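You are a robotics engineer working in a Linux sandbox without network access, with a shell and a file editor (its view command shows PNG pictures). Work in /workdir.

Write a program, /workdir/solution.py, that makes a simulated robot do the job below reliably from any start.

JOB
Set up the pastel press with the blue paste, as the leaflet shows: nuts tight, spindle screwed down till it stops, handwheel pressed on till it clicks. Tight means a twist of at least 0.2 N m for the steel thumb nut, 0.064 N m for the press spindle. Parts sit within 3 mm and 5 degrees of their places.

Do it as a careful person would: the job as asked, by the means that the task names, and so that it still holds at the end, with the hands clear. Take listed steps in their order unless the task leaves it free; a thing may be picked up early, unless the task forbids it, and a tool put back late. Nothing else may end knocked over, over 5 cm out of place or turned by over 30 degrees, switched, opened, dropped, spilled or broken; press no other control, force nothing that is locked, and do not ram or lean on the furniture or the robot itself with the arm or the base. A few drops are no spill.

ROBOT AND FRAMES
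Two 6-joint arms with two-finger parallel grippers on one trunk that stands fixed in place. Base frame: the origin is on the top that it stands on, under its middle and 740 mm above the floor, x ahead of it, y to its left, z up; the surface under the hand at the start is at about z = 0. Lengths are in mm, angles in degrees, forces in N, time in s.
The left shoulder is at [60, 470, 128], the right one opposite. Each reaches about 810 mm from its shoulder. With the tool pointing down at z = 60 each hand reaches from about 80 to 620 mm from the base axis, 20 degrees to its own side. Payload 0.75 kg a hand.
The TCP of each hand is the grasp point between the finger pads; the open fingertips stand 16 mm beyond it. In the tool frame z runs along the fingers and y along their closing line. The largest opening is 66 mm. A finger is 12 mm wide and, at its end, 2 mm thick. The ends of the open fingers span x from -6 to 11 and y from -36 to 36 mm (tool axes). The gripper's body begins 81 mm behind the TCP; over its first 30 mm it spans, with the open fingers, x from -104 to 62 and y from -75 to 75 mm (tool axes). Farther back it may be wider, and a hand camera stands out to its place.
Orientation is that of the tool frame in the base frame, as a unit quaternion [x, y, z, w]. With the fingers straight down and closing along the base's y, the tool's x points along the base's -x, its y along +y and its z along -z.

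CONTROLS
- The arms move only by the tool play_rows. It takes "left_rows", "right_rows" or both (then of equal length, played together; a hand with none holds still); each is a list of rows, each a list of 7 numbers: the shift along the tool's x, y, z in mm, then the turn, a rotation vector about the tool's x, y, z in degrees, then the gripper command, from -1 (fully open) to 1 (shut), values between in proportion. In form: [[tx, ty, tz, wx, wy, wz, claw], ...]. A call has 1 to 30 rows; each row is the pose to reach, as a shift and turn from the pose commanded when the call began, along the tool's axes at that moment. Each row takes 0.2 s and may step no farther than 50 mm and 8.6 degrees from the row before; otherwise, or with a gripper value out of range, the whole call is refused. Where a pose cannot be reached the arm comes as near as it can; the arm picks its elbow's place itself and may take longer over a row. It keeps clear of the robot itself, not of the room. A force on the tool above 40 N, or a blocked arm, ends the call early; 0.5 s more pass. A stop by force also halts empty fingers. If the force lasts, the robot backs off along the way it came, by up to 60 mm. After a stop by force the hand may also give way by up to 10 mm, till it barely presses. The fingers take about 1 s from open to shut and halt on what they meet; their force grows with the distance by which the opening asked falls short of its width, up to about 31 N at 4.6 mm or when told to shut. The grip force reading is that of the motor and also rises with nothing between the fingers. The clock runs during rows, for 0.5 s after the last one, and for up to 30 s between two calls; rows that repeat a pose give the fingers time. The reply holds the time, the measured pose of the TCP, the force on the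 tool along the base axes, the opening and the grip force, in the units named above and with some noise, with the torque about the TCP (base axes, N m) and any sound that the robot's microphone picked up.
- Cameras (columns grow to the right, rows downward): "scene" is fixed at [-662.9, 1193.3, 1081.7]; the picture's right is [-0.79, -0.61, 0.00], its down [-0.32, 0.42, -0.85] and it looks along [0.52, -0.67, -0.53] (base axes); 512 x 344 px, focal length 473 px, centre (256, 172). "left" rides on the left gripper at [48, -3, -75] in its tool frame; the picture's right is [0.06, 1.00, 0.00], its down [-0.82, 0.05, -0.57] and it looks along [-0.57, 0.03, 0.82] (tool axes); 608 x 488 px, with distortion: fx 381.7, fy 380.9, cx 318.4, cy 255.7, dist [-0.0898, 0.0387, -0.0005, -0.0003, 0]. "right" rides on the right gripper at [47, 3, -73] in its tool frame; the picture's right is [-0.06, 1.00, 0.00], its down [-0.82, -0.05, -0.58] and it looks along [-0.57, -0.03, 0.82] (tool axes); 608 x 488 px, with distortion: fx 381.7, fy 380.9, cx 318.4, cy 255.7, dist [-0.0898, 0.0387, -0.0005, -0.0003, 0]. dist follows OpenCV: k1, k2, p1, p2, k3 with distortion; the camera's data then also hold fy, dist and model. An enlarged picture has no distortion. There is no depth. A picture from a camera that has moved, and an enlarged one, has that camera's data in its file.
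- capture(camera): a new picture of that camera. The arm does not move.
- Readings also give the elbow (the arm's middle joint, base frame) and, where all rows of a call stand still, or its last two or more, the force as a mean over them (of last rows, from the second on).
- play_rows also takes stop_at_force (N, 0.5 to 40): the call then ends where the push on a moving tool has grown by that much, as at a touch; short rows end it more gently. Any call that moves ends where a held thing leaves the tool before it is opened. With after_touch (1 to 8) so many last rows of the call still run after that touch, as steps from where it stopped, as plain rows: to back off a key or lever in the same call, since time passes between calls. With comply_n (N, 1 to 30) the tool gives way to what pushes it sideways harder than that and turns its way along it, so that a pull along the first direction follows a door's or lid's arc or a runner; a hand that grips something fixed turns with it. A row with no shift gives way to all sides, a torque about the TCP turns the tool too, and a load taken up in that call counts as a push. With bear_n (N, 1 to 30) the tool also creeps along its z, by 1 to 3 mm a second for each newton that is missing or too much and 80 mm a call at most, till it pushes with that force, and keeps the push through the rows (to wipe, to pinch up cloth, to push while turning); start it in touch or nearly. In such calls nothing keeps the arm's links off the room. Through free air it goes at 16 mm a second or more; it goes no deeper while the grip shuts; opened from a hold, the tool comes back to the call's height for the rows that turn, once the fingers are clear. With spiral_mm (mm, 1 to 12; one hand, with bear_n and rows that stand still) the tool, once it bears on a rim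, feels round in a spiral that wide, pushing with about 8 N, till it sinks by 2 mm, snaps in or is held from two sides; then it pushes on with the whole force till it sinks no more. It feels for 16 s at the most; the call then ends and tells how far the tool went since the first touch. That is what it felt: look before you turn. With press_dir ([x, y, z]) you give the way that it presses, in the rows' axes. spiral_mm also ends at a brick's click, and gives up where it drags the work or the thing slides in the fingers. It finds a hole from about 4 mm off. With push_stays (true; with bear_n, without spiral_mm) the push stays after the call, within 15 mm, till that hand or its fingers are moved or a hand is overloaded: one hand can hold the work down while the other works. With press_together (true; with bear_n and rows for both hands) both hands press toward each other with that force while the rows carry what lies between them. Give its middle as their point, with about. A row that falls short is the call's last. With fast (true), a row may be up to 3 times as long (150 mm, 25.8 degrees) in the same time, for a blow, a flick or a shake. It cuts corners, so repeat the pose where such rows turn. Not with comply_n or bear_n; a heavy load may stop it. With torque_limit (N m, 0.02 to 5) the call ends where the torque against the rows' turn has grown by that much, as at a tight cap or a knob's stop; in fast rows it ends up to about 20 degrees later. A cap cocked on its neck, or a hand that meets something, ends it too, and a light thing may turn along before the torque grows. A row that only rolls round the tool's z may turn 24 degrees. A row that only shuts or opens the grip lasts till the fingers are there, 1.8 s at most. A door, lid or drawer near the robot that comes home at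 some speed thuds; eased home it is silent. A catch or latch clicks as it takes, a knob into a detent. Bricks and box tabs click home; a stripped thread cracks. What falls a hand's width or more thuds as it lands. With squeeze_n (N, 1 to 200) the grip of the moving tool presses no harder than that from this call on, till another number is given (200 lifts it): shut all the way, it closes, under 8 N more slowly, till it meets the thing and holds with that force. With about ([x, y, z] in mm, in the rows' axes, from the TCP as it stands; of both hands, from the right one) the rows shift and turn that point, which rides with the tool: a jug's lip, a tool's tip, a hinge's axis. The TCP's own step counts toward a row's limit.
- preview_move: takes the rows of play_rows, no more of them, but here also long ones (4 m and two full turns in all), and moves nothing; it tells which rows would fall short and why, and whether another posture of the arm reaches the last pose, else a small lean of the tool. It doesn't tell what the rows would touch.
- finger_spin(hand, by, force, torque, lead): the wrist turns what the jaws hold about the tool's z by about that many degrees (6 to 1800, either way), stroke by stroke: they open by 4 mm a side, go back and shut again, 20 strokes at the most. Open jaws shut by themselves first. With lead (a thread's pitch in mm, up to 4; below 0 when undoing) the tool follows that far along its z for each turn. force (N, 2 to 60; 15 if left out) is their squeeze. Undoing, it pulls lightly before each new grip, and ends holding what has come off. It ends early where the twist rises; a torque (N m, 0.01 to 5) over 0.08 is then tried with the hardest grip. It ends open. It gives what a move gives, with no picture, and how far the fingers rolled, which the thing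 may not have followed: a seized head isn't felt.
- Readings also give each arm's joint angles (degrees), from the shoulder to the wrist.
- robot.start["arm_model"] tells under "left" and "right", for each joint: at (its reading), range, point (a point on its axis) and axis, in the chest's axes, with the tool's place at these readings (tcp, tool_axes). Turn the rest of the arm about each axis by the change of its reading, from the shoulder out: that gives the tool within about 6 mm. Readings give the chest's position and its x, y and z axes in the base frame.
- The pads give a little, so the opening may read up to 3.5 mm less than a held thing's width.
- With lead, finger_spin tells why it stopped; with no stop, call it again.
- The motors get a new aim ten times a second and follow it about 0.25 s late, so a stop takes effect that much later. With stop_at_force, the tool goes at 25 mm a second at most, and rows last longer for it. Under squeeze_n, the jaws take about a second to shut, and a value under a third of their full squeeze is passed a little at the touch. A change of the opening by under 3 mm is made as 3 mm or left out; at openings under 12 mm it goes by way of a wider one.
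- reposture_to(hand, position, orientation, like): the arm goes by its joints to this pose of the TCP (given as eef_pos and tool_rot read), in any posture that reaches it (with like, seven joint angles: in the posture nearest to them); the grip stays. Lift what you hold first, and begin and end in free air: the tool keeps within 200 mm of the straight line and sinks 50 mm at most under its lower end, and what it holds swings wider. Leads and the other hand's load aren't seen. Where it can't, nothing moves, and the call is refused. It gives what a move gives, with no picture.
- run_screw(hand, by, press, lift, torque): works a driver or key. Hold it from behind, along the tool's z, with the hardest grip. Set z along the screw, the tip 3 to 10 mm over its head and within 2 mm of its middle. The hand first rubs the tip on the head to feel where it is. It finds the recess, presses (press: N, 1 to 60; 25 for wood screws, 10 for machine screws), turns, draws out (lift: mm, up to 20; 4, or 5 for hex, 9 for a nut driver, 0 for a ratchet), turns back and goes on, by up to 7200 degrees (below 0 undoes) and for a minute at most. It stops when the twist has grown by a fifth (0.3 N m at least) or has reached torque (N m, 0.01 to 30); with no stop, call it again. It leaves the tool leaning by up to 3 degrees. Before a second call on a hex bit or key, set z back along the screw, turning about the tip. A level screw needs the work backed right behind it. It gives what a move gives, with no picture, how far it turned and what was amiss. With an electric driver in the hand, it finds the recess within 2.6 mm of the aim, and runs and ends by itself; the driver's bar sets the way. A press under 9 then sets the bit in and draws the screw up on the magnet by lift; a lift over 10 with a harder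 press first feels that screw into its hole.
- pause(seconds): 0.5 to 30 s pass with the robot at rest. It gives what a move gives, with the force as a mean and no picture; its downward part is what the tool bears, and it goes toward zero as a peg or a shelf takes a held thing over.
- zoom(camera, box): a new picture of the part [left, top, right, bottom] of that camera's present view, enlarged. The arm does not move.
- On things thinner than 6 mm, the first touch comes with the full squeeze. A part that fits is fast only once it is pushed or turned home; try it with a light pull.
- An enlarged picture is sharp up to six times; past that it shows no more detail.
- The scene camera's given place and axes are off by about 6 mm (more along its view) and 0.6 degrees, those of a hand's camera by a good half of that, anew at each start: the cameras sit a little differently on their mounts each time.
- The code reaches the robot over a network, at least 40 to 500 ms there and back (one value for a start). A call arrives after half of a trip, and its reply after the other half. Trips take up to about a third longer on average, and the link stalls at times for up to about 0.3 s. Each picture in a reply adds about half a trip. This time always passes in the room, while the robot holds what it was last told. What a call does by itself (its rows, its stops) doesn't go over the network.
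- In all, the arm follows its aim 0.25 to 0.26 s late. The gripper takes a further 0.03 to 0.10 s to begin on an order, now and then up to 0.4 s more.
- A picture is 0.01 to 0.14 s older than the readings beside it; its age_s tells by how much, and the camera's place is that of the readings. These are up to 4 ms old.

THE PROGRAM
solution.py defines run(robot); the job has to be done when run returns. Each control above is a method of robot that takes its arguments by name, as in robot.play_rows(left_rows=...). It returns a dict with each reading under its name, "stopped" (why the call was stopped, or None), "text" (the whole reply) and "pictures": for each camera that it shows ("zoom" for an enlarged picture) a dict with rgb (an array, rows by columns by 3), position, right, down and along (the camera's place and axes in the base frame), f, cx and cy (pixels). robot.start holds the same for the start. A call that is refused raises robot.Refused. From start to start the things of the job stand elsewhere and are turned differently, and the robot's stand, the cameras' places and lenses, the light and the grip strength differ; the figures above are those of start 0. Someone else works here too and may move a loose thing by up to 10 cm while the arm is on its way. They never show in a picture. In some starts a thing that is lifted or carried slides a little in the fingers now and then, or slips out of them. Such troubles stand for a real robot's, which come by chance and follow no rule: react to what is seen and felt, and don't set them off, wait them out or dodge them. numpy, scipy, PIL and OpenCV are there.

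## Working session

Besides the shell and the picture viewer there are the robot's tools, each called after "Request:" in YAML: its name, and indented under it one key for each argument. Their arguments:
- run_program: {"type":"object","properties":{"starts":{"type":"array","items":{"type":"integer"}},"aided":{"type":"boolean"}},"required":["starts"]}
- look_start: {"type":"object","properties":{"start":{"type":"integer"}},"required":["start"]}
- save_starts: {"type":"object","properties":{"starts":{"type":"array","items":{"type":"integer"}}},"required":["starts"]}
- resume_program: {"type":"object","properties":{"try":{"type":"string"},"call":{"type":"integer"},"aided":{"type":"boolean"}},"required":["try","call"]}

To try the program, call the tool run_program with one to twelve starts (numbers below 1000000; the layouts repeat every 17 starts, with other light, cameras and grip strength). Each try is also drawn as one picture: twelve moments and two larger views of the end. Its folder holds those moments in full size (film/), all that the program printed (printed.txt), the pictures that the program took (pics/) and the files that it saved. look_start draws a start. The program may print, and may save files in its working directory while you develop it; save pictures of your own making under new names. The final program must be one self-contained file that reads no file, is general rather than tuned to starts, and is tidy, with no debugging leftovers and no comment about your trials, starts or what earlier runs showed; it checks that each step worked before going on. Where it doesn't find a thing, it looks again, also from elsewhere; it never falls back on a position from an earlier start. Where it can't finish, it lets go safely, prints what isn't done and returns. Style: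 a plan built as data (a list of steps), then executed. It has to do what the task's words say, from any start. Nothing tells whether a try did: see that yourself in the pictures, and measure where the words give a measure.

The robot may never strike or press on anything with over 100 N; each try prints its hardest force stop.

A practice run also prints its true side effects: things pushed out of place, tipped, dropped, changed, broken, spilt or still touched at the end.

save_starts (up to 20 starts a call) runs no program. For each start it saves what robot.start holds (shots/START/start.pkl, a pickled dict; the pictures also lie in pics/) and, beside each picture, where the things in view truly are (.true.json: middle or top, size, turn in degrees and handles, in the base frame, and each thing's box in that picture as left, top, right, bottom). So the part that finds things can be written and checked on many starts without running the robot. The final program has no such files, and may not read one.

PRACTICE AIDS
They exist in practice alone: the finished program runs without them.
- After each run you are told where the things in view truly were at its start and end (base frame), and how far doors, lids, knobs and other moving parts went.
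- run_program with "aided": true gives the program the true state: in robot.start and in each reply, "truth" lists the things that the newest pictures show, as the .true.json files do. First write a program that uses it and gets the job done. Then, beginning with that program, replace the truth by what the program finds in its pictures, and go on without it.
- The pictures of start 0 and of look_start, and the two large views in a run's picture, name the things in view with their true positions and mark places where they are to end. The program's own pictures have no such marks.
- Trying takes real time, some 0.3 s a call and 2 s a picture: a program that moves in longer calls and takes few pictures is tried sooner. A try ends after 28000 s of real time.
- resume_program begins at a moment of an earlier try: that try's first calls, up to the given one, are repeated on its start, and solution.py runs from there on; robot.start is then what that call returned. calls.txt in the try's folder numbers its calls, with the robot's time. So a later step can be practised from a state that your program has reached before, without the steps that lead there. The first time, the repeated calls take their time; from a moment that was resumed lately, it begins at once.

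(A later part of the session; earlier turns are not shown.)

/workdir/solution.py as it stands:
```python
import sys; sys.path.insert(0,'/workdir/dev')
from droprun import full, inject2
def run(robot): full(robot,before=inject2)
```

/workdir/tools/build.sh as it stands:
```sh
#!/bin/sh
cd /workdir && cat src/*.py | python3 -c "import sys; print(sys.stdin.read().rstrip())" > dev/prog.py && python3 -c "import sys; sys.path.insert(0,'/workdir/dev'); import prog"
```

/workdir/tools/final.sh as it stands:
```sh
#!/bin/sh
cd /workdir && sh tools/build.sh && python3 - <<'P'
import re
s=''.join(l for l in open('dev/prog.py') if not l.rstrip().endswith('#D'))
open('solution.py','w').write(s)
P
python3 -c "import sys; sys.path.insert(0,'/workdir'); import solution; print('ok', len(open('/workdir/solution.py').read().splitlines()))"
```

```bash
cd /workdir && cat src/60_eyes.py src/65_plan.py
```

```text
# ---------------------------------------------------------------- finding things

DOWN = pose(np.diag([-1.0, 1.0, -1.0]))
SURVEY = [*(vec(waist, 12, 55, 0, 78, 160) for waist in (38, 56, 74)),
          *(vec(waist, -12, 82, 0, 80, 160) for waist in (96, 76, 57, 38, 19, -4))]
TABLE, BACK_LEFT, BACK_RIGHT = ((-130, 720), (-680, 620)), ((330, 660), (-400, 780)), ((400, 800), (-880, 0))
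CELL = 2.5


def own_side(arm, joints):
    """A posture of the right arm, mirrored for the left one."""
    return joints * arm.signs


def face_filter(face, yaw):
    """A filter that answers 1 where a face is all of its colour and what lies round it is not."""
    reach = np.ceil((np.hypot(face.x, face.y) + face.radius + 12) / CELL)
    x, y = np.mgrid[-reach:reach + 1, -reach:reach + 1] * CELL
    local = abs(np.dstack([x, y]) @ turn(0, 0, yaw)[:2, :2]) - (face.x, face.y)
    outside = norm(np.maximum(local, 0), axis=-1) + np.minimum(local.max(-1), 0) - face.radius
    outside = np.maximum(outside, face.hole - np.hypot(x, y))
    within, around = outside <= 0, (outside > 1.5) & (outside < 10)
    return (within / within.sum() - around / around.sum()).astype(np.float32)


def likely_places(kinds, views, window, faces=FACES, blockers=lambda view: []):
    """For each kind, the places on the table whose colours suit it, best first, each with the filter's answer."""
    xs, ys = (low + CELL * np.arange(4 * int((high - low) / CELL / 4)) for low, high in window)
    sums = {kind: np.zeros((2, len(xs), len(ys)), np.float32) for kind in kinds}
    for view in views:
        for kind in sums:
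            sums[kind] += view.from_above(faces[kind].colour, xs, ys, faces[kind].height, blockers(view))
    places = {kind: [] for kind in sums}
    for kind, (coloured, weight) in sums.items():
        face, shares = faces[kind], coloured / (weight + 0.02)
        yaws = [0] if face.radius else range(0, 90 if face.x == face.y else 180, 6)
        if face.colour == 'table':
            yaws, shares = np.arange(-30, 31, 1.5), ramp(shares, 0.7, 0.3)
        answers = np.array([cv2.filter2D(shares, -1, face_filter(face, yaw), borderType=cv2.BORDER_REPLICATE)
                            for yaw in yaws])
        best = answers.max(0)
        while len(places[kind]) < 20 and best.max() > 0.25:
            i, j = np.unravel_index(best.argmax(), best.shape)
            places[kind].append((standing(kind, xs[i], ys[j], yaws[answers[:, i, j].argmax()]), best[i, j]))
            cv2.circle(best, (int(j), int(i)), int((20 + 0.3 * max(face.x, face.y)) / CELL), 0, -1)
    return places


def evidence(fit):
    """How far a fit is better than one that comes by chance."""
    return (fit.score - 0.35) * np.sqrt(fit.count)


class Eyes:
    """Looks with the hands' cameras, and keeps the room and the calibration up to date."""

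    def __init__(self, arms, room):
        self.arms, self.room = arms, room
        self.calibration = Calibration(arm.model for arm in arms)
        self.last_seen = {}
        self.chance = np.random.default_rng(0)

    @property
    def press(self):
        return self.calibration.things[0]

    def look(self, arm):
        view = arm.look()
        if arm.held:
            arm.held.pose = view.tool @ arm.hold
        view.robot = [thing for thing in self.room.obstacles(arm) if thing.kind == 'arm']
        return view

    def look_from(self, arm, joints, margin=28.0):
        self.room.travel(arm, joints, margin)
        return self.look(arm)

    def blockers(self, view, but=None):
        """All that may hide something in a view, as solids with their pose in the camera's frame."""
        back = inv(view.camera)
        things = [thing for thing in self.room.things + view.robot if thing is not but and thing.kind != 'unseen']
        return [(view.fingers, inv(view.model.mount))] + [(thing.solids, back @ thing.pose) for thing in things]

    def sight(self, view, thing, least=0.6):
        """Fit a thing's outline where the view should show it, and learn from that. Tells whether it was there."""
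        self.calibration.include(thing)
        fit = view.align(thing.solids, *self.calibration.expect(view, thing), self.blockers(view, thing))
        log('sight', thing.kind, fit.score, fit.count, untwist(pose(thing.pose[:3, :3]) @ inv(thing.pose) @ view.camera @ fit.pose @ pose(thing.pose[:3, :3].T)))  #D
        show(view, thing.solids, fit.pose)  #D
        if fit.score >= least and fit.count >= 25:
            self.calibration.add(view, thing, fit)
            return True
        return False

    def sight_fingers(self, view):
        """Learn how the camera sits on the hand. Tells whether the fingers were made out."""
        guess, doubt = self.calibration.expect(view, None)
        fit = max((view.align(view.fingers, shift(0, 0, depth) @ guess, doubt, []) for depth in range(-16, 17, 2)),
                  key=lambda fit: fit.score)
        if fit.score > 0.9:
            self.calibration.add(view, None, fit)
        return fit.score > 0.9

    def sight_held(self, view, arm):
        """Measure how a part lies in the fingers; it may have slid or swung between them."""
        def guess(slip, swing, spread):
            hold = shift(*PAD + (0, 0, slip)) @ turn(0, swing, 0) @ shift(*-PAD) @ arm.hold
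            effect = in_own_axes(hold) @ frame_effect(shift(*PAD), hold[:3, 3]) * spread
            return inv(arm.model.mount) @ hold, effect @ effect.T

        for widest in (6, 48):
            guesses = [guess(slip, swing, (2, 0.4, 2, 0.4, 3, 0.4))
                       for slip in (0, 4, 8) for swing in range(-widest, widest + 1, 6)]
            fit = view.best_fit(arm.held.solids, [guess(0, 0, (0.8, 0.4, 0.8, 0.3, 0.3, 0.3))] + guesses,
                                self.blockers(view)[:1])
            log('held', arm.held.kind, fit.score, fit.count, untwist(shift(*-PAD) @ arm.model.mount @ fit.pose @ inv(arm.hold) @ shift(*PAD)))  #D
            show(view, arm.held.solids, fit.pose)  #D
            if fit.score > (0.62 if widest < 10 else 0.5):
                arm.hold = arm.model.mount @ fit.pose
                return
        raise Trouble(f'it cannot be seen how the {arm.held.kind} is held')

    def shown(self, view, thing):
        """How many points of a thing's outline a view takes in."""
        return len(view.outline(thing.solids, inv(view.camera) @ thing.pose, self.blockers(view, thing))[0])

    def triangulate(self, thing, guess, spread, views, narrowings=(1, 0.2, 0)):
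        """The pose of a thing on which some views agree, given a guess and its spread along and about the room's axes."""
        trial = Thing(thing.kind, guess)
        effect = in_own_axes(guess) @ frame_effect(shift(*trial.middle), trial.at) * spread
        doubt = effect @ effect.T + 1e-4 * np.eye(6)
        settings = [(view, self.calibration.expect(view, trial)[1], self.blockers(view, thing)) for view in views]
        for narrowing in narrowings:
            normal, fits = np.linalg.inv(doubt), []
            pull = normal @ untwist(inv(trial.pose) @ guess)
            for view, blur, blockers in settings:
                place = inv(view.camera) @ trial.pose
                fits.append(fit := view.align(thing.solids, place, doubt * narrowing + blur, blockers))
                weight = fit.weight * fit.score ** 2 * 20 / max(fit.count, 20)
                weight = weight @ np.linalg.inv(np.eye(6) + blur @ weight)
                normal, pull = normal + weight, pull + weight @ untwist(inv(place) @ fit.pose)
            trial.pose = trial.pose @ twist(np.linalg.solve(normal, pull))
        count = sum(fit.count for fit in fits)
        return Fit(trial.pose, normal, pull, sum(fit.score * fit.count for fit in fits) / max(count, 25), count)

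    def identify(self, thing, places, spread, views):
        """The fit for that one of several poses of a thing which the views bear out best."""
        rough = sorted((self.triangulate(thing, place, spread, views, [1]) for place in places), key=evidence)
        return max((self.triangulate(thing, fit.pose, spread, views) for fit in rough[-5:]), key=evidence)

    def locate(self, thing, others):
        """Where a thing is, near its supposed pose or one of the others, by ever more views; each time with the last."""
        views = [self.look(min(self.arms, key=lambda arm: norm(arm.tool[:3, 3] - thing.at)))]
        for attempt in range(4):
            views = self.look_round(thing, views) if attempt else views
            fit = self.triangulate(thing, thing.pose, vec(1.5, 1.5, 1.5, 1, 1, 2 * (not thing.is_round)), views)
            rival = self.identify(thing, others, vec(3, 3, 3, 5, 5, 4 * (not thing.is_round)), views)
            fit = rival if rival.score > fit.score + 0.12 else fit
            blur = np.sqrt(np.linalg.inv(fit.weight).diagonal()[:3].max())
            log('locate', thing.kind, fit.score, fit.count, blur, fit is rival, untwist(inv(thing.pose) @ fit.pose)); show(views[-1], thing.solids, inv(views[-1].camera) @ fit.pose); log(None, thing, self.press)  #D
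            if fit.score > 0.55 and blur < 1.2:
                yield fit.pose, views[-1]

    def judge(self, thing, views):
        """How well a supposed thing fits the views that show it best; it is moved to where they put it."""
        def shown(view):
            middle = apply(inv(view.camera) @ thing.pose, thing.solids[0].bounds()[:1])
            return self.shown(view, thing) if view.sees(middle, []).all() else 0

        nearest = sorted(views, key=lambda view: norm(view.camera[:3, 3] - thing.at))[:16]
        doubt = vec(2.5, 2.5, 0.4, 0.1, 0.1, 0 if thing.is_round else 3)
        scores, moves = [], []
        for view in sorted(nearest, key=shown)[-4:]:
            guess = inv(view.camera) @ thing.pose
            fit = view.align(thing.solids, guess, np.diag(doubt ** 2), self.blockers(view, thing))
            if fit.count >= 20:
                scores.append(fit.score)
                moves.append(untwist(inv(guess) @ fit.pose))
        if not scores:
            return 0.0
        move = np.median(moves, 0)
        thing.pose = thing.pose @ twist(move * (doubt > 0.5))
        return np.mean(scores * ramp(norm((moves - move)[:, :2], axis=1), 6, 2))

    def find(self, kinds, views):
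        """Look through the views for things of these kinds; those that are found are added to the room."""
        rated = []
        for kind, places in likely_places(kinds, views, TABLE).items():
            places = [(thing, answer) for thing, answer in places if self.room.has_space_for(thing)]
            rated += [(self.judge(thing, views), answer, thing)
                      for thing, answer in places[:3 + kinds.count(kind)] if answer > 0.5 * places[0][1]]
        wanted, found = list(kinds), []
        log('rated', [(t.kind, round(float(sc), 2), round(float(an), 2), t.at[:2].round().tolist()) for sc, an, t in rated])  #D
        for score, answer, thing in sorted(rated, key=lambda entry: -entry[0] - entry[1]):
            if thing.kind in wanted and score > 0.52 and self.room.has_space_for(thing):
                wanted.remove(thing.kind)
                found.append(thing)
                self.room.things.append(thing)
        return found

    def viewpoints(self, arm, target, distance):
        """Postures from which the camera sees a point clear of the fingers."""
        eye = arm.model.mount[:3, 3] + distance * turn(0, -17, 0)[:3, 2]
        outward = shift(*target) @ turn(0, 0, heading(target - SHOULDERS[arm.side]))
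        joints = arm.model.joints_for([outward @ turn(side, -lean, 0) @ turn(0, 0, roll) @ DOWN @ shift(*-eye)
                                       for lean in (0, 20, 40, 55) for side in (-20, 0, 20)
                                       for roll in range(-150, 151, 30)])
        return joints[joint_room(joints) > 3]

    def spot_press(self, view):
        """Fit the press to a view without trusting the camera's pose."""
        count, labels, stats, _ = cv2.connectedComponentsWithStats((view.colours['green'] > 0.5).astype(np.uint8))
        fits, doubt = [], np.diag(vec(14, 14, 10, 2.5, 2.5, 2.5) ** 2)
        for label in 1 + np.argsort(-stats[1:, cv2.CC_STAT_AREA])[:2]:
            ground = view.on_level(np.argwhere(labels == label)[::5, ::-1], 25)
            (x, y), sides, _ = cv2.minAreaRect(ground[:, :2].astype(np.float32))
            if 110 < min(sides) and max(sides) < 290:
                fits += [view.align(SHAPES['press'], inv(view.camera) @ flat(x, y, yaw) @ shift(20, 0, 0), doubt,
                                    self.blockers(view)[:1]) for yaw in range(-15, 16, 5)]
        fit = max(fits, key=lambda fit: fit.score, default=None)
        if fit is None or fit.score < 0.72 or fit.count < 100:
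            return False
        if not self.calibration.things:
            seen = view.camera @ fit.pose
            self.calibration.include(Thing('press', flat(*seen[:2, 3], heading(seen[:, 0])), 'fixed'), spread=300)
            self.room.things.append(self.press)
        self.calibration.add(view, self.press, fit)
        return True

    def calibrate(self, arm):
        """Look at the press from those postures that tell most about the arm's errors."""
        options = np.vstack([self.viewpoints(arm, apply(self.press.pose, (-10, 0, 60)), d) for d in (290, 350)])
        options = options[self.room.clearance(arm, options, OPEN_HAND) > 38]
        views = []
        for _ in range(6):
            def worth(joints):
                effect = self.calibration.predict(arm.model, joints, self.press)[1] / Calibration.SCATTER[:, None]
                news = np.linalg.slogdet(np.eye(6) + effect @ self.calibration.covariance @ effect.T)[1]
                return news / (25 + swing_rows(here, joints))
            here = arm.joints
            views.append(self.look_from(arm, max(options, key=worth), 35))
            if not self.sight(views[-1], self.press):
                self.spot_press(views[-1])
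        return views

    def survey(self, kinds):
        """Look over the whole table with both hands, and calibrate them on the way."""
        unseen = Thing('unseen', np.eye(4), 'fixed', [Block(-200, 900, -900, 900, 0, 185),
                                                      Block(430, 900, -250, 900, 0, 268), Block(700, 900, -900, 900, 0, 900)])
        self.room.things.append(unseen)
        self.room.travel(self.arms[1], REST, 35)
        all_views = []
        for arm in self.arms:
            views = [self.look_from(arm, own_side(arm, joints), 35) for joints in SURVEY]
            any(self.sight_fingers(view) for view in views)
            for view in views:
                self.spot_press(view)
            all_views += views + (self.calibrate(arm) if self.calibration.things else [])
            self.room.travel(arm, REST, 35)
        if {s.model for s in self.calibration.sightings if s.thing} != {arm.model for arm in self.arms}:
            raise Trouble('the press was not seen')
        self.room.things.remove(unseen)
        for leaflet, _ in likely_places(['leaflet'], all_views, BACK_LEFT)['leaflet'][:1]:
            self.room.things.append(leaflet)
        self.room.things.append(Thing('wall', self.press.pose, 'fixed', [Block(425, 900, -900, 900, 0, 900)]))
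        self.find(kinds, all_views)
        for tub, answer in likely_places(['tub'], all_views, BACK_RIGHT)['tub']:
            self.room.things += [tub] * bool(answer > 0.48 and self.room.has_space_for(tub))

    def move(self, thing, place):
        """Note that a thing has come to another place."""
        self.calibration.forget(thing)
        thing.pose = place

    def lose(self, thing):
        """Note that a thing is no longer where it was."""
        self.calibration.forget(thing)
        self.room.things.remove(thing)
        self.last_seen[thing.kind], thing.state = thing.at * (1, 1, 0), 'lost'

    def look_round(self, thing, views, distance=170):
        """The views of a thing so far and, if an arm can take it, one more from another side."""
        def cost(view):
            sides = np.array([other.camera[:3, 3] - spot for other in (view, *views)])
            sides /= norm(sides, axis=1, keepdims=True)
            worth = 60 * norm(sides[1:] - sides[0], axis=1).min(initial=0.9) + 25 * np.log(self.shown(view, thing) + 5)
            return swing_rows(here, view.joints) + self.chance.uniform(0, 12) - worth

        spot = thing.middle
        arms = sorted(self.arms, key=lambda arm: norm(spot - SHOULDERS[arm.side]) + 0.3 * norm(spot - arm.tool[:3, 3]))
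        for farther, arm in product((15 * len(views), 90, 150), arms):
            options, here = self.viewpoints(arm, spot, distance + farther), arm.joints
            options = options[self.room.clearance(arm, options, OPEN_HAND, self.arms) > 30]
            if len(options):
                costs = [cost(arm.imagine(joints)) for joints in options] + arm.wariness(options)
                self.room.park(but=arm)
                arm.set_jaws(WIDE_OPEN)
                return views + [self.look_from(arm, options[np.argmin(costs)])]
        return views

    def suspects(self, kind, views, spot, reach):
        """Things of a kind, upright or fallen, that the views' colours suggest near a spot; the likeliest first."""
        window = np.add.outer(spot[:2], (-reach, reach))
        places = [entry for faces in (FACES, FALLEN_FACES) if kind in faces
                  for entry in likely_places([kind], views, window, faces, self.blockers)[kind]]
        places.sort(key=lambda entry: -entry[1])
        return [thing for thing, _ in places if self.room.gap_round_circle(thing.at, 6) > 0][:3]

    def examine(self, thing):
        """Look at a suspected thing from near by. If it is there, it is added to the room just as it lies."""
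        views = self.look_round(thing, self.look_round(thing, []))
        places = [place for near in self.suspects(thing.kind, views, thing.at, 100) for place in ways_to_lie(near)]
        if not places:
            return False
        fit = self.identify(thing, places, vec(5, 5, 0.3, 2, 2, 7 if thing.is_round else 4), views)
        log('examine', thing.kind, thing.at, fit.score, fit.count, tilt(fit.pose), fit.pose[:3, 3])  #D
        thing.pose = fit.pose
        if fit.score > 0.58 and evidence(fit) > 4.3 and self.room.has_space_for(thing):
            self.room.things.append(thing)
        return thing in self.room.things

    def search(self, kind):
        """Look for a thing round where it was last seen, and from there on all over the table, and that twice."""
        near = self.last_seen.get(kind, self.press.at)
        grid = [vec(x, y, 0) for x in np.arange(TABLE[0][0] + 110, TABLE[0][1], 200)
                for y in np.arange(TABLE[1][0] + 100, TABLE[1][1], 220)]
        views, tried = [], []
        for spot in 2 * ([near] * 3 + sorted(grid, key=lambda spot: norm(spot - near))):
            area = Thing('area', shift(*spot), 'fixed', [ring(radius, 10) for radius in (30, 70, 130)])
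            views = self.look_round(area, views[-2:], 320)
            for thing in self.suspects(kind, views, spot, 240) if len(views) > 1 else []:
                if all(norm(thing.at - place) > 30 for place in tried[-8:]):
                    tried.append(thing.at)
                    if self.examine(thing):
                        return
        raise Impasse(f'no {kind} is to be seen')

# ---------------------------------------------------------------- the plan

# seat: the pose in which the part ends, in the press's frame; onto: the thing that centres it there. Counted from
# the seat, the hand leads the part from entry to release. actions: the methods of Fitter that do the step.
Step = namedtuple('Step', 'title kind onto seat entry release actions', defaults=[(0, 0, 0), ('deliver',)])
PLAN = [
    Step('slide the catch tray under the bridge', 'tray', 'press', shift(-25.5, 0, 8),
         entry=(-78, 0, 4), release=(-46, 0, 0), actions=('deliver', 'slide_home')),
    Step('set the die in the bridge', 'die', 'press', shift(0, 0, 38), entry=(0, 0, 12)),
    Step('set the barrel on the die', 'barrel', 'die', shift(0, 0, 58), entry=(0, 0, 12)),
    Step('put the blue paste in the barrel', 'slug', 'barrel', shift(0, 0, 70), entry=(0, 0, 58), release=(0, 0, 33)),
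    Step('set the piston on the paste', 'piston', 'barrel', shift(0, 0, 116), entry=(0, 0, 12)),
    Step('set the yoke on the posts', 'yoke', 'press', flat(0, 0, 90, SHOULDER_Z), entry=(0, 0, 28)),
    Step('tighten the right thumb nut', 'nut', 'press', shift(0, -POST_Y, 170),
         entry=(0, 0, 14), release=(0, 0, 7.7), actions=('deliver', 'screw_down')),
    Step('tighten the left thumb nut', 'nut', 'press', shift(0, POST_Y, 170),
         entry=(0, 0, 14), release=(0, 0, 7.7), actions=('deliver', 'screw_down')),
    Step('screw the spindle down till it stops', 'spindle', 'yoke', shift(0, 0, 149),
         entry=(0, 0, 29), release=(0, 0, 10.5), actions=('deliver', 'screw_down')),
    Step('press the handwheel on till it clicks', 'handwheel', 'spindle', shift(0, 0, 210),
         entry=(0, 0, 12), release=(0, 0, 1.5), actions=('deliver', 'press_home')),
]

# How high above its foot the fingertips hold each part, and the squeeze in N of those that are soft.
TIPS = {'tray': 3, 'die': 22.5, 'barrel': 48, 'slug': 32, 'piston': 20, 'yoke': 3, 'nut': 5, 'spindle': 45,
        'handwheel': 3.5}
SQUEEZES = {'slug': 6}

# tight: the least twist in N m. The spindle's is above the 0.064 that is asked, since it has to reach its stop too.
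Thread = namedtuple('Thread', 'pitch tight')
THREADS = {'nut': Thread(1.25, 0.2), 'spindle': Thread(1.75, 0.14)}
```

```bash
cd /workdir && cat src/70_reach.py
```

```text
# ---------------------------------------------------------------- choosing hand and grip

PAD, FINGERTIP = vec(1, 0, 10), vec(3.7, 0, 16.3)
FINGER_ENDS = np.array([point for point in finger_points(0) if point[2] > -20])
LEANS = (0, 10, -10, 20, -20, 32, -32, 45, -45, 58, -58)
Way = namedtuple('Way', 'cost place', defaults=(np.inf, None))
Move = namedtuple('Move', 'cost arm hold start end', defaults=(np.inf, None, None, None, None))
Stroke = namedtuple('Stroke', 'cost arm grasp angle', defaults=(np.inf, None, None, 0))


def leaning(lean):
    """The pose of a tool that leans about its closing line, with its pads round the origin."""
    return turn(0, lean, 0) @ DOWN @ shift(*-PAD)


def holds(kind, along=0.0):
    """The ways to hold a part for fitting, so far along it, each as a cost and the part's pose in the tool's frame."""
    tools = [shift(along, 0, 0) @ leaning(lean) for lean in LEANS]
    return [(abs(lean) / 2, inv(raised(tool, TIPS[kind] - lowest(tool, finger_points(0)))))
            for lean, tool in zip(LEANS, tools)]


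def rim_holds(thing):
    """The ways to hold a fallen part by its widest piece, or else by its longest, in the same form."""
    axis, floor = heading(thing.pose[:, 2 if thing.is_round else 0]), thing.points[:, 2].min() + 2.5
    pieces = {max(thing.solids, key=lambda solid: solid.z1 - solid.z0): 25, thing.solids[0]: 0}
    tools = [(pieces[piece], shift(*apply(thing.pose, piece.bounds()[0])) @ turn(0, 0, axis + half) @ leaning(lean))
             for piece in reversed(pieces) for half in (0, 180) for lean in (0, 25, -25, 44, -44, 56, -56)]
    return [(cost, inv(raised(tool, max(floor - lowest(tool, finger_points(0)), 0))) @ thing.pose)
            for cost, tool in tools]


def grip_width(thing, hold):
    """How wide a thing is between the pads."""
    levels = apply(inv(hold), FINGER_ENDS)[:, 2]
    pinched = [solid for solid in thing.solids if solid.z1 > levels.min() and solid.z0 < levels.max()]
    return np.ptp(apply(hold, hull(pinched or thing.solids))[:, 1])


def approach_opening(thing, hold):
    return min(max(grip_width(thing, hold) + 16, np.ptp(apply(hold, hull(thing.solids))[:, 1]) + 8), WIDE_OPEN)


def alike(thing, place):
    """All the poses in which a thing fills the same space as at the given one."""
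    return np.array([place @ turn(0, 0, yaw) for yaw in range(0, 360, 12 if thing.is_round else 180)])


def rocked(thing, place, angle):
    """The pose of a long thing that is tipped about one of its long lower edges."""
    edge = shift(0, -np.sign(angle) * thing.solids[0].bounds()[1][1], 0)
    return place @ edge @ turn(angle, 0, 0) @ inv(edge)


class Planner:
    """Chooses the hand, the hold and the turn of a part with which both ends of a move are within easy reach."""

    def __init__(self, room):
        self.room = room

    def easiest(self, arm, thing, places, paths, fingers, extra_costs=0):
        """The best of several poses of a thing, given for each the poses that the tool has to pass."""
        joints = arm.model.joints_for(np.stack(paths, 1))
        slack = joint_room(joints).min(1)
        costs = (40 * ramp(slack, 16, 0) ** 2 + 30 * ramp(joints[:, 0, 2], 50, 28) + arm.wariness(joints[:, 0])
                 + abs(joints[:, 0, 3:] - (0, 75, 0)) @ (0.04, 0.04, 0.01) + extra_costs)
        costs[(slack < 2) | (np.ptp(joints, axis=1).max(1) > 70)] = np.inf
        costs[(lowest(paths[0], fingers) < 1.5) | (lowest(paths[0], HAND_POINTS) < 4)] = np.inf
        best, hand = Way(), hand_with(fingers)
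        for index in np.argsort(costs):
            if costs[index] >= best.cost:
                break
            gap = self.room.clearance(arm, joints[index], hand, (thing, *self.room.arms)).min()
            cost = costs[index] + 70 * ramp(gap, 18, 0) ** 2
            if gap > 2 and cost < best.cost:
                best = Way(cost, places[index])
        return best

    def from_above(self, arm, thing, hold, places, extra_costs):
        """The best of several poses of a thing to come down to, and to rise from."""
        paths = [raised(places @ inv(hold), up) @ shift(0, 0, -back)
                 for up, back in ((0, 0), (20, 0), (50, 0), (25, 45), (0, 90))]
        return self.easiest(arm, thing, places, paths, finger_points(approach_opening(thing, hold)), extra_costs)

    def on_table(self, arm, thing, hold, place, rocks=(0,)):
        """The easiest way to take a thing from a place, or to leave it there; the jaws may rock it by some angles."""
        places = np.vstack([alike(thing, rocked(thing, place, angle)) for angle in rocks])
        slope = abs((places @ inv(hold))[:, 2, 1])
        return self.from_above(arm, thing, hold, places, np.where(slope < 0.4, 280 * slope, np.inf))

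    def on_spot(self, arm, thing, hold, spot):
        """The easiest way to leave a thing on a free spot: upright, so that it rights itself, or on its side."""
        axis, on_side = np.cross(UP, hold[2, :3]), min(FALLEN_TILTS[thing.kind], key=lambda angle: abs(angle - 85))
        angles = np.unique([*np.linspace(0, RIGHTING[thing.kind], 5), on_side] if norm(axis) > 0.3 else [0])
        tilted = [resting(thing.kind, 0, 0, turn(*angle * axis / max(norm(axis), 0.3))).pose for angle in angles]
        tools = tilted @ inv(hold)
        falls = np.maximum(2.5 - lowest(tools, finger_points(approach_opening(thing, hold))),
                           9 - lowest(tools, HAND_POINTS)).clip(min=0)
        costs = np.where(falls < 22, angles + 2 * falls, np.inf)
        places = [flat(*spot, yaw, fall) @ place for place, fall in zip(tilted, falls) for yaw in range(0, 360, 15)]
        return self.from_above(arm, thing, hold, np.array(places), costs.repeat(24))

    def on_press(self, arm, thing, hold, step):
        """The easiest way to lead a part to its seat."""
        press = self.room.all('press')[0].pose
        places = alike(thing, press @ step.seat)
        paths = [shift(*press[:3, :3] @ offset) @ places @ inv(hold)
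                 for offset in (step.release, np.add(step.release, step.entry) / 2, step.entry + 20 * UP)]
        fingers = finger_points(grip_width(thing, hold) + 9)
        return self.easiest(arm, thing, places, paths + [paths[0] @ shift(0, 0, -35)], fingers[fingers[:, 2] < 5])

    def best_move(self, thing, choice, finish):
        """The best move of a thing, with a choice of holds, to where finish(arm, thing, hold) finds a way."""
        best, rocks = Move(), (0,) if thing.is_round or tilt(thing.pose) > 3 else (0, 6, -6, 12, -12, 20, -20)
        for cost, hold in choice:
            for arm in self.room.arms:
                end = finish(arm, thing, hold) if cost < best.cost else Way()
                begin = self.on_table(arm, thing, hold, thing.pose, rocks) if cost + end.cost < best.cost else Way()
                if cost + begin.cost + end.cost < best.cost:
                    best = Move(cost + begin.cost + end.cost, arm, hold, begin.place, end.place)
        return best

    def free_spots(self, thing):
        """Spots on the table with room for a thing, first those between it and the press."""
        press, radius = self.room.all('press')[0], norm(thing.points - thing.middle, axis=1).max()
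        grid = [vec(x, y) for x in range(100, 520, 45) for y in range(-360, 361, 45)]
        for spot in sorted(grid, key=lambda spot: norm(spot - thing.at[:2]) + norm(spot - press.at[:2])):
            if self.room.gap_round_circle(spot, radius, (thing,)) > 25:
                yield spot

    def aside(self, thing, first_move, finish):
        """The move, as first_move finds it for a way to end, that brings a thing to where it can be finished from."""
        moves = []
        for spot in islice(self.free_spots(thing), 60):
            move = first_move(partial(self.on_spot, spot=spot))
            if move.arm:
                upright = tilt(move.end) < RIGHTING[thing.kind] + 1
                left = Thing(thing.kind, flat(*spot, heading(move.end[:, 0])) if upright else move.end)
                then = min(self.best_move(left, holds(thing.kind), finish).cost, np.inf if upright else 200)
                moves += [move._replace(cost=move.cost + then)] * bool(then < np.inf)
            if len(moves) == 4:
                break
        return min(moves, key=lambda move: move.cost, default=Move())

    def best_stroke(self, thing, step):
        """The arm, first grasp and angle of the strokes that screw a part down soonest."""
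        best = Stroke()
        for cost, hold in holds(thing.kind):
            if cost >= best.cost:
                break
            fingers = finger_points(approach_opening(thing, hold))
            hand = hand_with(fingers[fingers[:, 2] < 5])
            grasps = np.array([turn(0, 0, -yaw) @ inv(hold) for yaw in range(0, 720, 10)])
            for arm in self.room.arms:
                low, high = (arm.model.joints_for(raised(thing.pose, up) @ grasps)
                             for up in (step.seat[2, 3] - thing.at[2], 22))
                free = (joint_room(low) > 8) & (joint_room(high) > 3)
                free[free] = self.room.clearance(arm, low[free], hand, (thing, *self.room.arms)) > 5
                length, wary = 0, cost + arm.wariness(low).max() / 3
                for i in range(1, len(grasps)):
                    length = length + 1 if free[i - 1:i + 1].all() and abs(low[i] - low[i - 1]).max() < 25 else 0
                    if length >= 5 and wary + 400 / length < best.cost:
                        best = Stroke(wary + 400 / length, arm, grasps[i - length], 10 * length)
        return best

    def best_push(self, thing):
        """The arm and grasp with which the shut fingers bear most squarely on top of a part."""
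        moves = []
        for lean in LEANS[:7]:
            hold = inv(shift(0, 0, np.ptp(thing.points[:, 2])) @ turn(0, lean, 0) @ DOWN @ shift(*-FINGERTIP))
            places = alike(thing, thing.pose)
            for arm in self.room.arms:
                way = self.easiest(arm, thing, places, [raised(places, up) @ inv(hold) for up in (0, 30)],
                                   finger_points(0))
                moves.append(Move(abs(lean) + way.cost + norm(arm.tool[:3, 3] - thing.at) / 60, arm, hold, way.place))
        return min(moves, key=lambda move: move.cost)
```

```bash
cd /workdir && cat src/80_work.py
```

```text
# ---------------------------------------------------------------- doing the work

ATTEMPTS = 10
AIMS = ((0, 0), (0, 0), (0, 1.5), (0, -1.5), (1.5, 0), (-1.5, 0), (0, 3), (0, -3))
LAST_TURN, TWIST_PER_DEGREE, TWIST_DOUBT, IDLE_TWIST = 120.0, 0.02, 0.09, 0.03


class Fitter:
    """Carries out the steps of the plan."""

    def __init__(self, robot):
        readings = dict(robot.start)
        self.arms = [Arm(side, robot, readings) for side in ('left', 'right')]
        self.room = Room(self.arms)
        self.eyes = Eyes(self.arms, self.room)
        self.planner = Planner(self.room)
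        self.part, self.setbacks = None, 0

    def carry_out(self, step):
        """Do a step's actions in turn and check each; after trouble, go on from how things are found to stand."""
        self.part = None
        for attempt in range(ATTEMPTS):
            try:
                if attempt:
                    self.back_off(step)
                delivered = self.has_worked(step, 'deliver')
                for action in step.actions[delivered:]:
                    log('ACTION', action, step.kind, self.arms[0].readings['clock'])  #D
                    getattr(self, action)(step)
                    if not self.has_worked(step, action):
                        raise Trouble(f'the {step.kind} does not sit as it should')
                return
            except Trouble as trouble:
                log('TROUBLE', trouble)  #D
                print(f'While trying to {step.title}: {trouble}.')
                self.setbacks += 1
        raise Impasse(f'it was not possible to {step.title}')

    def seat(self, step):
        """Where a step's part is to end."""
        return pose(self.eyes.press.pose[:3, :3], self.room.all(step.onto)[0].at * (1, 1, 0)) @ step.seat

    def beside(self, place, offset):
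        """A pose moved along the press's axes."""
        return shift(*self.eyes.press.pose[:3, :3] @ offset) @ place

    def has_worked(self, step, action):
        """Look whether the part is where an action should have left it, and note where it is."""
        part = self.part
        if part is None or part.state != 'fitted':
            return False
        seat = pose(part.pose[:3, :3], self.seat(step)[:3, 3])
        others = [self.beside(seat, offset) for offset in np.linspace(0, step.entry, 2 + int(norm(step.entry) / 4))]
        last_leg = np.linspace(seat, self.beside(seat, step.release), 40)[:, :3, 3]
        seen, under_way = None, False
        for seen, view in self.eyes.locate(part, others):
            offset = (seen - seat)[:3, 3]
            angle = tilt(seen) if part.is_round else norm(untwist(inv(seat) @ seen)[3:])
            seated = norm(offset[:2]) < 2.8 and abs(offset[2]) < 2.8 and angle < 4.5
            nearest = last_leg[norm(last_leg - seen[:3, 3], axis=1).argmin()]
            under_way = len(step.actions) > 1 and norm(nearest - seen[:3, 3]) < 5 and angle < 8
            if under_way and norm(nearest - part.at) > 2:
                self.eyes.move(part, pose(seat[:3, :3], nearest))
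            if seated or under_way and action != step.actions[-1]:
                self.eyes.sight(view, part, 0.55)
                return True
        if seen is None:
            self.eyes.lose(part)
        elif not under_way:
            self.eyes.move(part, seen)
            part.state = 'loose'
        return False

    def back_off(self, step):
        """After trouble: note what has been dropped, and lift the working hand clear."""
        for arm in self.arms:
            if arm.held and not arm.has_load():
                part, arm.held = arm.held, None
                part.pose = arm.tool @ arm.hold
                if part is self.part and norm((part.pose - self.seat(step))[:2, 3]) < 8:
                    self.note_delivery(step, self.seat(step))
                else:
                    self.eyes.lose(part)
            if not arm.held and arm.claw == 1:
                arm.jaws(arm.opening + 10)
            if abs(arm.joints - REST).max() > 8:
                arm.mishaps = np.vstack([arm.mishaps, arm.joints])
                arm.sweep(np.linspace(arm.joints, arm.model.joints_for(arm.run_up(arm.tool)), 6)[1:])

    def stand_back(self):
        """Put down what is still held, and take the hands clear."""
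        for arm in self.arms:
            if arm.held:
                self.put_down(arm, lambda *_: Way(0))
        self.room.park()

    # ---- handling

    def confirm(self, arm, thing):
        """Look at a thing again and learn where just it is."""
        if not self.eyes.sight(self.eyes.look(arm), thing, 0.5):
            if thing.state == 'loose':
                self.eyes.lose(thing)
            raise Trouble(f'the {thing.kind} is not where it was')

    def reach(self, arm, thing, grasp):
        """Bring the open fingers round a thing, looking at it on the way; grasp is the tool's pose in its frame."""
        hold = inv(grasp)
        widest = thing.points[abs(apply(hold, hull(thing.solids))[:, 1]) > grip_width(thing, hold) / 2 - 3]
        above = widest[:, 2].max() - lowest(thing.pose @ grasp, finger_points(0)) + 5
        self.room.park(but=arm)
        arm.set_jaws(approach_opening(thing, hold))
        self.room.travel(arm, arm.model.joints_for(arm.drawn_back(thing.pose @ grasp, 90)))
        self.confirm(arm, thing)
        arm.come_down_to(raised(thing.pose @ grasp, above))
        self.confirm(arm, thing)
        arm.settle(apply(raised(thing.pose @ grasp, above), PAD), PAD, 1.0)
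        if arm.lower((thing.pose @ grasp)[2, 3]) > 3.5:
            raise Trouble(f'the fingers do not get round the {thing.kind}')
        arm.relax()

    def grip(self, move, thing):
        """Take hold of a thing as a move asks. Gives the hold that has come of it."""
        arm, grasp = move.arm, inv(thing.pose) @ move.start @ inv(move.hold)
        log('GRIP', thing.kind, arm.side, 'cost', move.cost, 'lean', 180 - tilt(move.hold), thing.at)  #D
        self.reach(arm, thing, grasp)
        log('reached', apply(inv(arm.tool) @ thing.pose @ grasp, PAD) - PAD)  #D
        arm.close_on(thing, grip_width(thing, move.hold))
        miss = apply(inv(arm.tool) @ thing.pose @ grasp, PAD) - PAD
        log('gripped', miss, arm.opening, arm.reading('finger_force'), arm.reading('force'))  #D
        return shift(*miss * (1, 0, 1)) @ move.hold

    def pick_up(self, move, thing):
        arm, hold = move.arm, self.grip(move, thing)
        self.eyes.calibration.forget(thing)
        arm.held, arm.hold, thing.state, self.setbacks = thing, hold, 'held', 0
        arm.line(raised(arm.tool, 45), step=10)

    def set_down(self, arm, place):
        """Leave the held thing on the table."""
        thing, tool = arm.held, place @ inv(arm.hold)
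        self.room.travel(arm, arm.model.joints_for(arm.run_up(tool, 55)))
        arm.line(raised(tool, 12))
        arm.lower(tool[2, 3] - 1)
        thing.pose, thing.state = shift(*(arm.tool - tool)[:2, 3], 0) @ place, 'loose'
        arm.let_go()
        if tilt(place) > 1 or place[2, 3] > 1:
            self.eyes.lose(thing)

    def put_down(self, arm, finish):
        """Leave the held thing, as it is held, on a spot from which it can be finished."""
        def as_held(there):
            way = there(arm, arm.held, arm.hold)
            return Move(way.cost, arm, end=way.place) if way.cost < np.inf else Move()

        move = self.planner.aside(arm.held, as_held, finish)
        if move.arm is None:
            raise Trouble(f'there is no place to put the {arm.held.kind} down')
        self.set_down(arm, move.end)

    def fetch(self, step):
        """Get hold of a part for a step, so that it can be led to its seat. Gives the arm that holds it."""
        finish = partial(self.planner.on_press, step=step)
        for arm in self.arms:
            if arm.held and self.setbacks < 3 and finish(arm, arm.held, arm.hold).cost < np.inf:
                return arm
            if arm.held:
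                self.put_down(arm, finish)
        for _ in range(4):
            if not self.room.all(step.kind, 'loose'):
                self.eyes.search(step.kind)
            move, thing = min(((self.planner.best_move(thing, holds(step.kind), finish), thing)
                               for thing in self.room.all(step.kind, 'loose')), key=lambda entry: entry[0].cost)
            if move.arm:
                self.pick_up(move, thing)
                return move.arm
            choice = holds(step.kind) if tilt(thing.pose) < 20 else rim_holds(thing)
            move = self.planner.aside(thing, partial(self.planner.best_move, thing, choice), finish)
            if move.arm is None:
                self.eyes.lose(thing)
                break
            log('RELAY', move.cost, move.end[:3, 3], 'tilt', tilt(thing.pose), '->', tilt(move.end))  #D
            self.pick_up(move, thing)
            self.set_down(move.arm, move.end)
        raise Trouble(f'the {step.kind} is out of reach')

    def hover(self, arm, step, aim):
        """Carry the held part to just above its entry, or as far beside it as aim says. Gives its pose in the seat."""
        def seat():
            return pose(way.place[:3, :3], self.seat(step)[:3, 3])

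        way, above = self.planner.on_press(arm, arm.held, arm.hold, step), np.add(step.entry, (*aim, 4))
        if way.place is None:
            raise Trouble(f'the {step.kind} cannot be fitted as it is held')
        self.room.travel(arm, arm.model.joints_for(arm.run_up(self.beside(seat(), above) @ inv(arm.hold), 42.5)))
        for _ in range(5):
            view, hold = self.eyes.look(arm), arm.hold
            self.eyes.sight_held(view, arm)
            if tilt(inv(hold) @ arm.hold) > 5:
                raise Trouble(f'the {step.kind} has swung in the fingers')
            for thing in dict.fromkeys([self.eyes.press, self.room.all(step.onto)[0]]):
                self.eyes.sight(view, thing)
            goal = self.beside(seat(), above)
            miss = untwist(inv(goal) @ arm.tool @ arm.hold)
            log('hover', miss); log(None, Thing(step.kind, arm.tool @ arm.hold), self.eyes.press)  #D
            if norm(miss[:2]) < 0.9 and -3 < miss[2] < 7 and norm(miss[3:]) < 1.2:
                return seat()
            if norm(miss[:3]) > 7 or norm(miss[3:]) > 0.8:
                arm.come_down_to(goal @ inv(arm.hold))
            arm.settle(goal[:3, 3], arm.hold[:3, 3], 0.5)
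        raise Trouble(f'the {step.kind} cannot be lined up')

    def note_delivery(self, step, seat):
        """Note where the part comes to rest once it is let go: in its seat, unless that takes another action."""
        self.part.pose, self.part.state = self.beside(seat, step.release) if step.actions[1:] else seat, 'fitted'

    # ---- the actions that the plan names

    def deliver(self, step):
        """Bring the step's part to the press and leave it at its release."""
        arm = self.fetch(step)
        self.part = arm.held
        for aim in AIMS:
            seat = self.hover(arm, step, aim)
            release = self.beside(seat, step.release) @ inv(arm.hold)
            if step.entry[:2] != step.release[:2]:
                arm.line(raised(release, step.entry[2] + 3), step=6)
            gap = arm.lower(release[2, 3])
            log('lowered', gap, aim, (arm.tool @ arm.hold - release @ arm.hold)[:3, 3])  #D
            if gap < 3:
                self.note_delivery(step, seat)
                return arm.let_go()
            arm.line(raised(arm.tool, step.entry[2] - step.release[2] - gap + 15), step=5)
        raise Trouble(f'the {step.kind} does not go in')

    def slide_home(self, step):
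        """Take the part by its outer end and slide it along the press's plate, up to its stop."""
        part, forward = self.part, self.eyes.press.pose[:3, 0]
        move = self.planner.best_move(part, holds(step.kind, 44) + holds(step.kind, -44),
                                      partial(self.planner.on_table, place=raised(self.seat(step), 1.5)))
        if move.arm is None:
            raise Trouble(f'the end of the {step.kind} is out of reach')
        arm, hold = move.arm, self.grip(move, part)
        seat = pose(move.end[:3, :3], self.seat(step)[:3, 3])
        arm.line(self.beside(seat, (-3, 0, 0)) @ inv(hold), step=6)
        free = arm.reading('force') @ forward
        for _ in range(14):
            log('   slide', (arm.tool @ hold - seat)[:3, 3], arm.reading('force'))  #D
            if arm.reading('force') @ forward < free - 5 or not arm.glide(2.5 * forward):
                break
        self.eyes.move(part, seat)
        arm.let_go()

    def screw_down(self, step):
        """Turn the part stroke by stroke, the last of its way by small nudges, till its twist says that it is tight."""
        part, thread, stroke = self.part, THREADS[step.kind], self.planner.best_stroke(self.part, step)
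        if stroke.arm is None:
            raise Trouble(f'no hand can turn the {step.kind}')
        log('STROKE', stroke.arm.side, stroke.angle, 180 - tilt(stroke.grasp))  #D
        arm, runs_freely = stroke.arm, True
        self.reach(arm, part, stroke.grasp)
        while (left := 360 * (part.at[2] - step.seat[2, 3]) / thread.pitch) > -720:
            start = part.pose
            arm.close_on(part, grip_width(part, inv(stroke.grasp)))
            if runs_freely and left > LAST_TURN + 30:
                has_caught = part.at[2] < step.seat[2, 3] + step.release[2] - thread.pitch
                runs_freely = self.wind(stroke, thread, min(stroke.angle, left - LAST_TURN),
                                        dip=0 if has_caught else 6, torque_limit=0.3)
            elif self.tighten(stroke, thread):
                self.eyes.move(part, raised(part.pose, step.seat[2, 3] - part.at[2]))
                return arm.let_go()
            else:
                runs_freely = True
            self.turn_back(stroke, start)
        raise Trouble(f'the {step.kind} turns without getting tight')

    def wind(self, stroke, thread, angle, **options):
        """Screw the gripped part on by an angle. Tells whether it went all the way."""
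        arm, part, start = stroke.arm, self.part, self.part.pose @ stroke.grasp
        whole = arm.swivel(start, part.at, angle, angle * thread.pitch / 360, **options)
        angle = angle if whole else turned(start, arm.tool)
        log('   wind', angle, arm.twist, arm.opening, arm.reading('force'), apply(arm.tool, PAD) - apply(start, PAD), part.at[2])  #D
        if arm.opening < arm.shut_at - 3:
            raise Trouble(f'the fingers came off the {part.kind}')
        if not whole and 'torque' not in str(arm.readings['stopped']):
            raise Trouble(f'the {arm.side} hand was stopped while turning')
        self.eyes.move(part, screwed(part.pose, part.at, angle, angle * thread.pitch / 360))
        return whole

    def tighten(self, stroke, thread):
        """Nudge the gripped part round for one stroke at most. Tells whether it has got tight beyond doubt."""
        left, twists = stroke.angle, [0.0]
        while left > 3:
            wanted = (thread.tight + TWIST_DOUBT - twists[-1]) / TWIST_PER_DEGREE
            angle = min(max(wanted, 2.5), 5 * len(twists), left)
            self.wind(stroke, thread, angle)
            left, twists = left - angle, twists + [stroke.arm.twist - IDLE_TWIST]
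            if any(np.mean(twists[-count:]) > thread.tight + TWIST_DOUBT / np.sqrt(count) for count in range(1, 10)):
                return True
        return False

    def turn_back(self, stroke, start):
        """Open the fingers and bring them to the stroke's start; if they have strayed, by reaching anew."""
        arm, part, end = stroke.arm, self.part, self.part.pose @ stroke.grasp
        stray = apply(arm.tool, PAD) - apply(end, PAD)
        self.eyes.move(part, pose(start[:3, :3], part.at))
        arm.jaws(arm.shut_at + 15)
        if not arm.anchored or norm(stray[:2]) > 3.5 or abs(stray[2]) > 3:
            arm.let_go()
            self.reach(arm, part, stroke.grasp)
        elif not arm.swivel(end, part.at, -turned(start @ stroke.grasp, end), 0):
            raise Trouble(f'the {arm.side} hand was stopped while turning')

    def press_home(self, step):
        """Bear on the middle of the part with the shut fingers till it is heard to click."""
        part, move = self.part, self.planner.best_push(self.part)
        if move.start is None:
            raise Trouble(f'no hand can press on the {step.kind}')
        arm, touch = move.arm, move.start @ inv(move.hold)
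        log('PUSH', arm.side, move.cost, 180 - tilt(touch))  #D
        self.room.park(but=arm)
        self.room.travel(arm, arm.model.joints_for(arm.run_up(raised(touch, 8))))
        arm.jaws(0, squeeze_n=200)
        arm.come_down_to(raised(touch, 6))
        arm.settle(apply(raised(touch, 6), FINGERTIP), FINGERTIP, 1.0)
        for _ in range(16):
            if arm.clicks or norm(arm.reading('force')) > 36 or not arm.glide(-5 * UP):
                break
            log('   push', arm.tool[:3, 3] - touch[:3, 3], arm.reading('force'))  #D
        arm.line(arm.run_up(touch), step=6)
        arm.jaws(WIDE_OPEN)
        if not any(arm.clicks for arm in self.arms):
            raise Trouble(f'the {step.kind} did not click')
        self.eyes.move(part, raised(part.pose, step.seat[2, 3] - part.at[2]))


def run(robot):
    fitter, to_do = Fitter(robot), list(PLAN)
    try:
        fitter.eyes.survey(['holder'] + [step.kind for step in PLAN])
        while to_do:
            fitter.carry_out(to_do[0])
            print(f'Done: {to_do.pop(0).title}.')
    except (Trouble, Impasse) as trouble:
        print(f'Stopped because {trouble}. Not done: {"; ".join(step.title for step in to_do)}.')
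        with suppress(Trouble):
            fitter.back_off(to_do[0])
    for _ in range(3):
        with suppress(Trouble):
            return fitter.stand_back()
    print('The hands could not be taken clear.')
```

```bash
cd /workdir && sh tools/final.sh && awk 'length>120' solution.py | wc -l && grep -n "#D\|hooks\|log(" solution.py | head
```

```text
ok 2047
7
653:    logs = np.log(rgb + 4)
1448:            worth = 60 * norm(sides[1:] - sides[0], axis=1).min(initial=0.9) + 25 * np.log(self.shown(view, thing) + 5)
```

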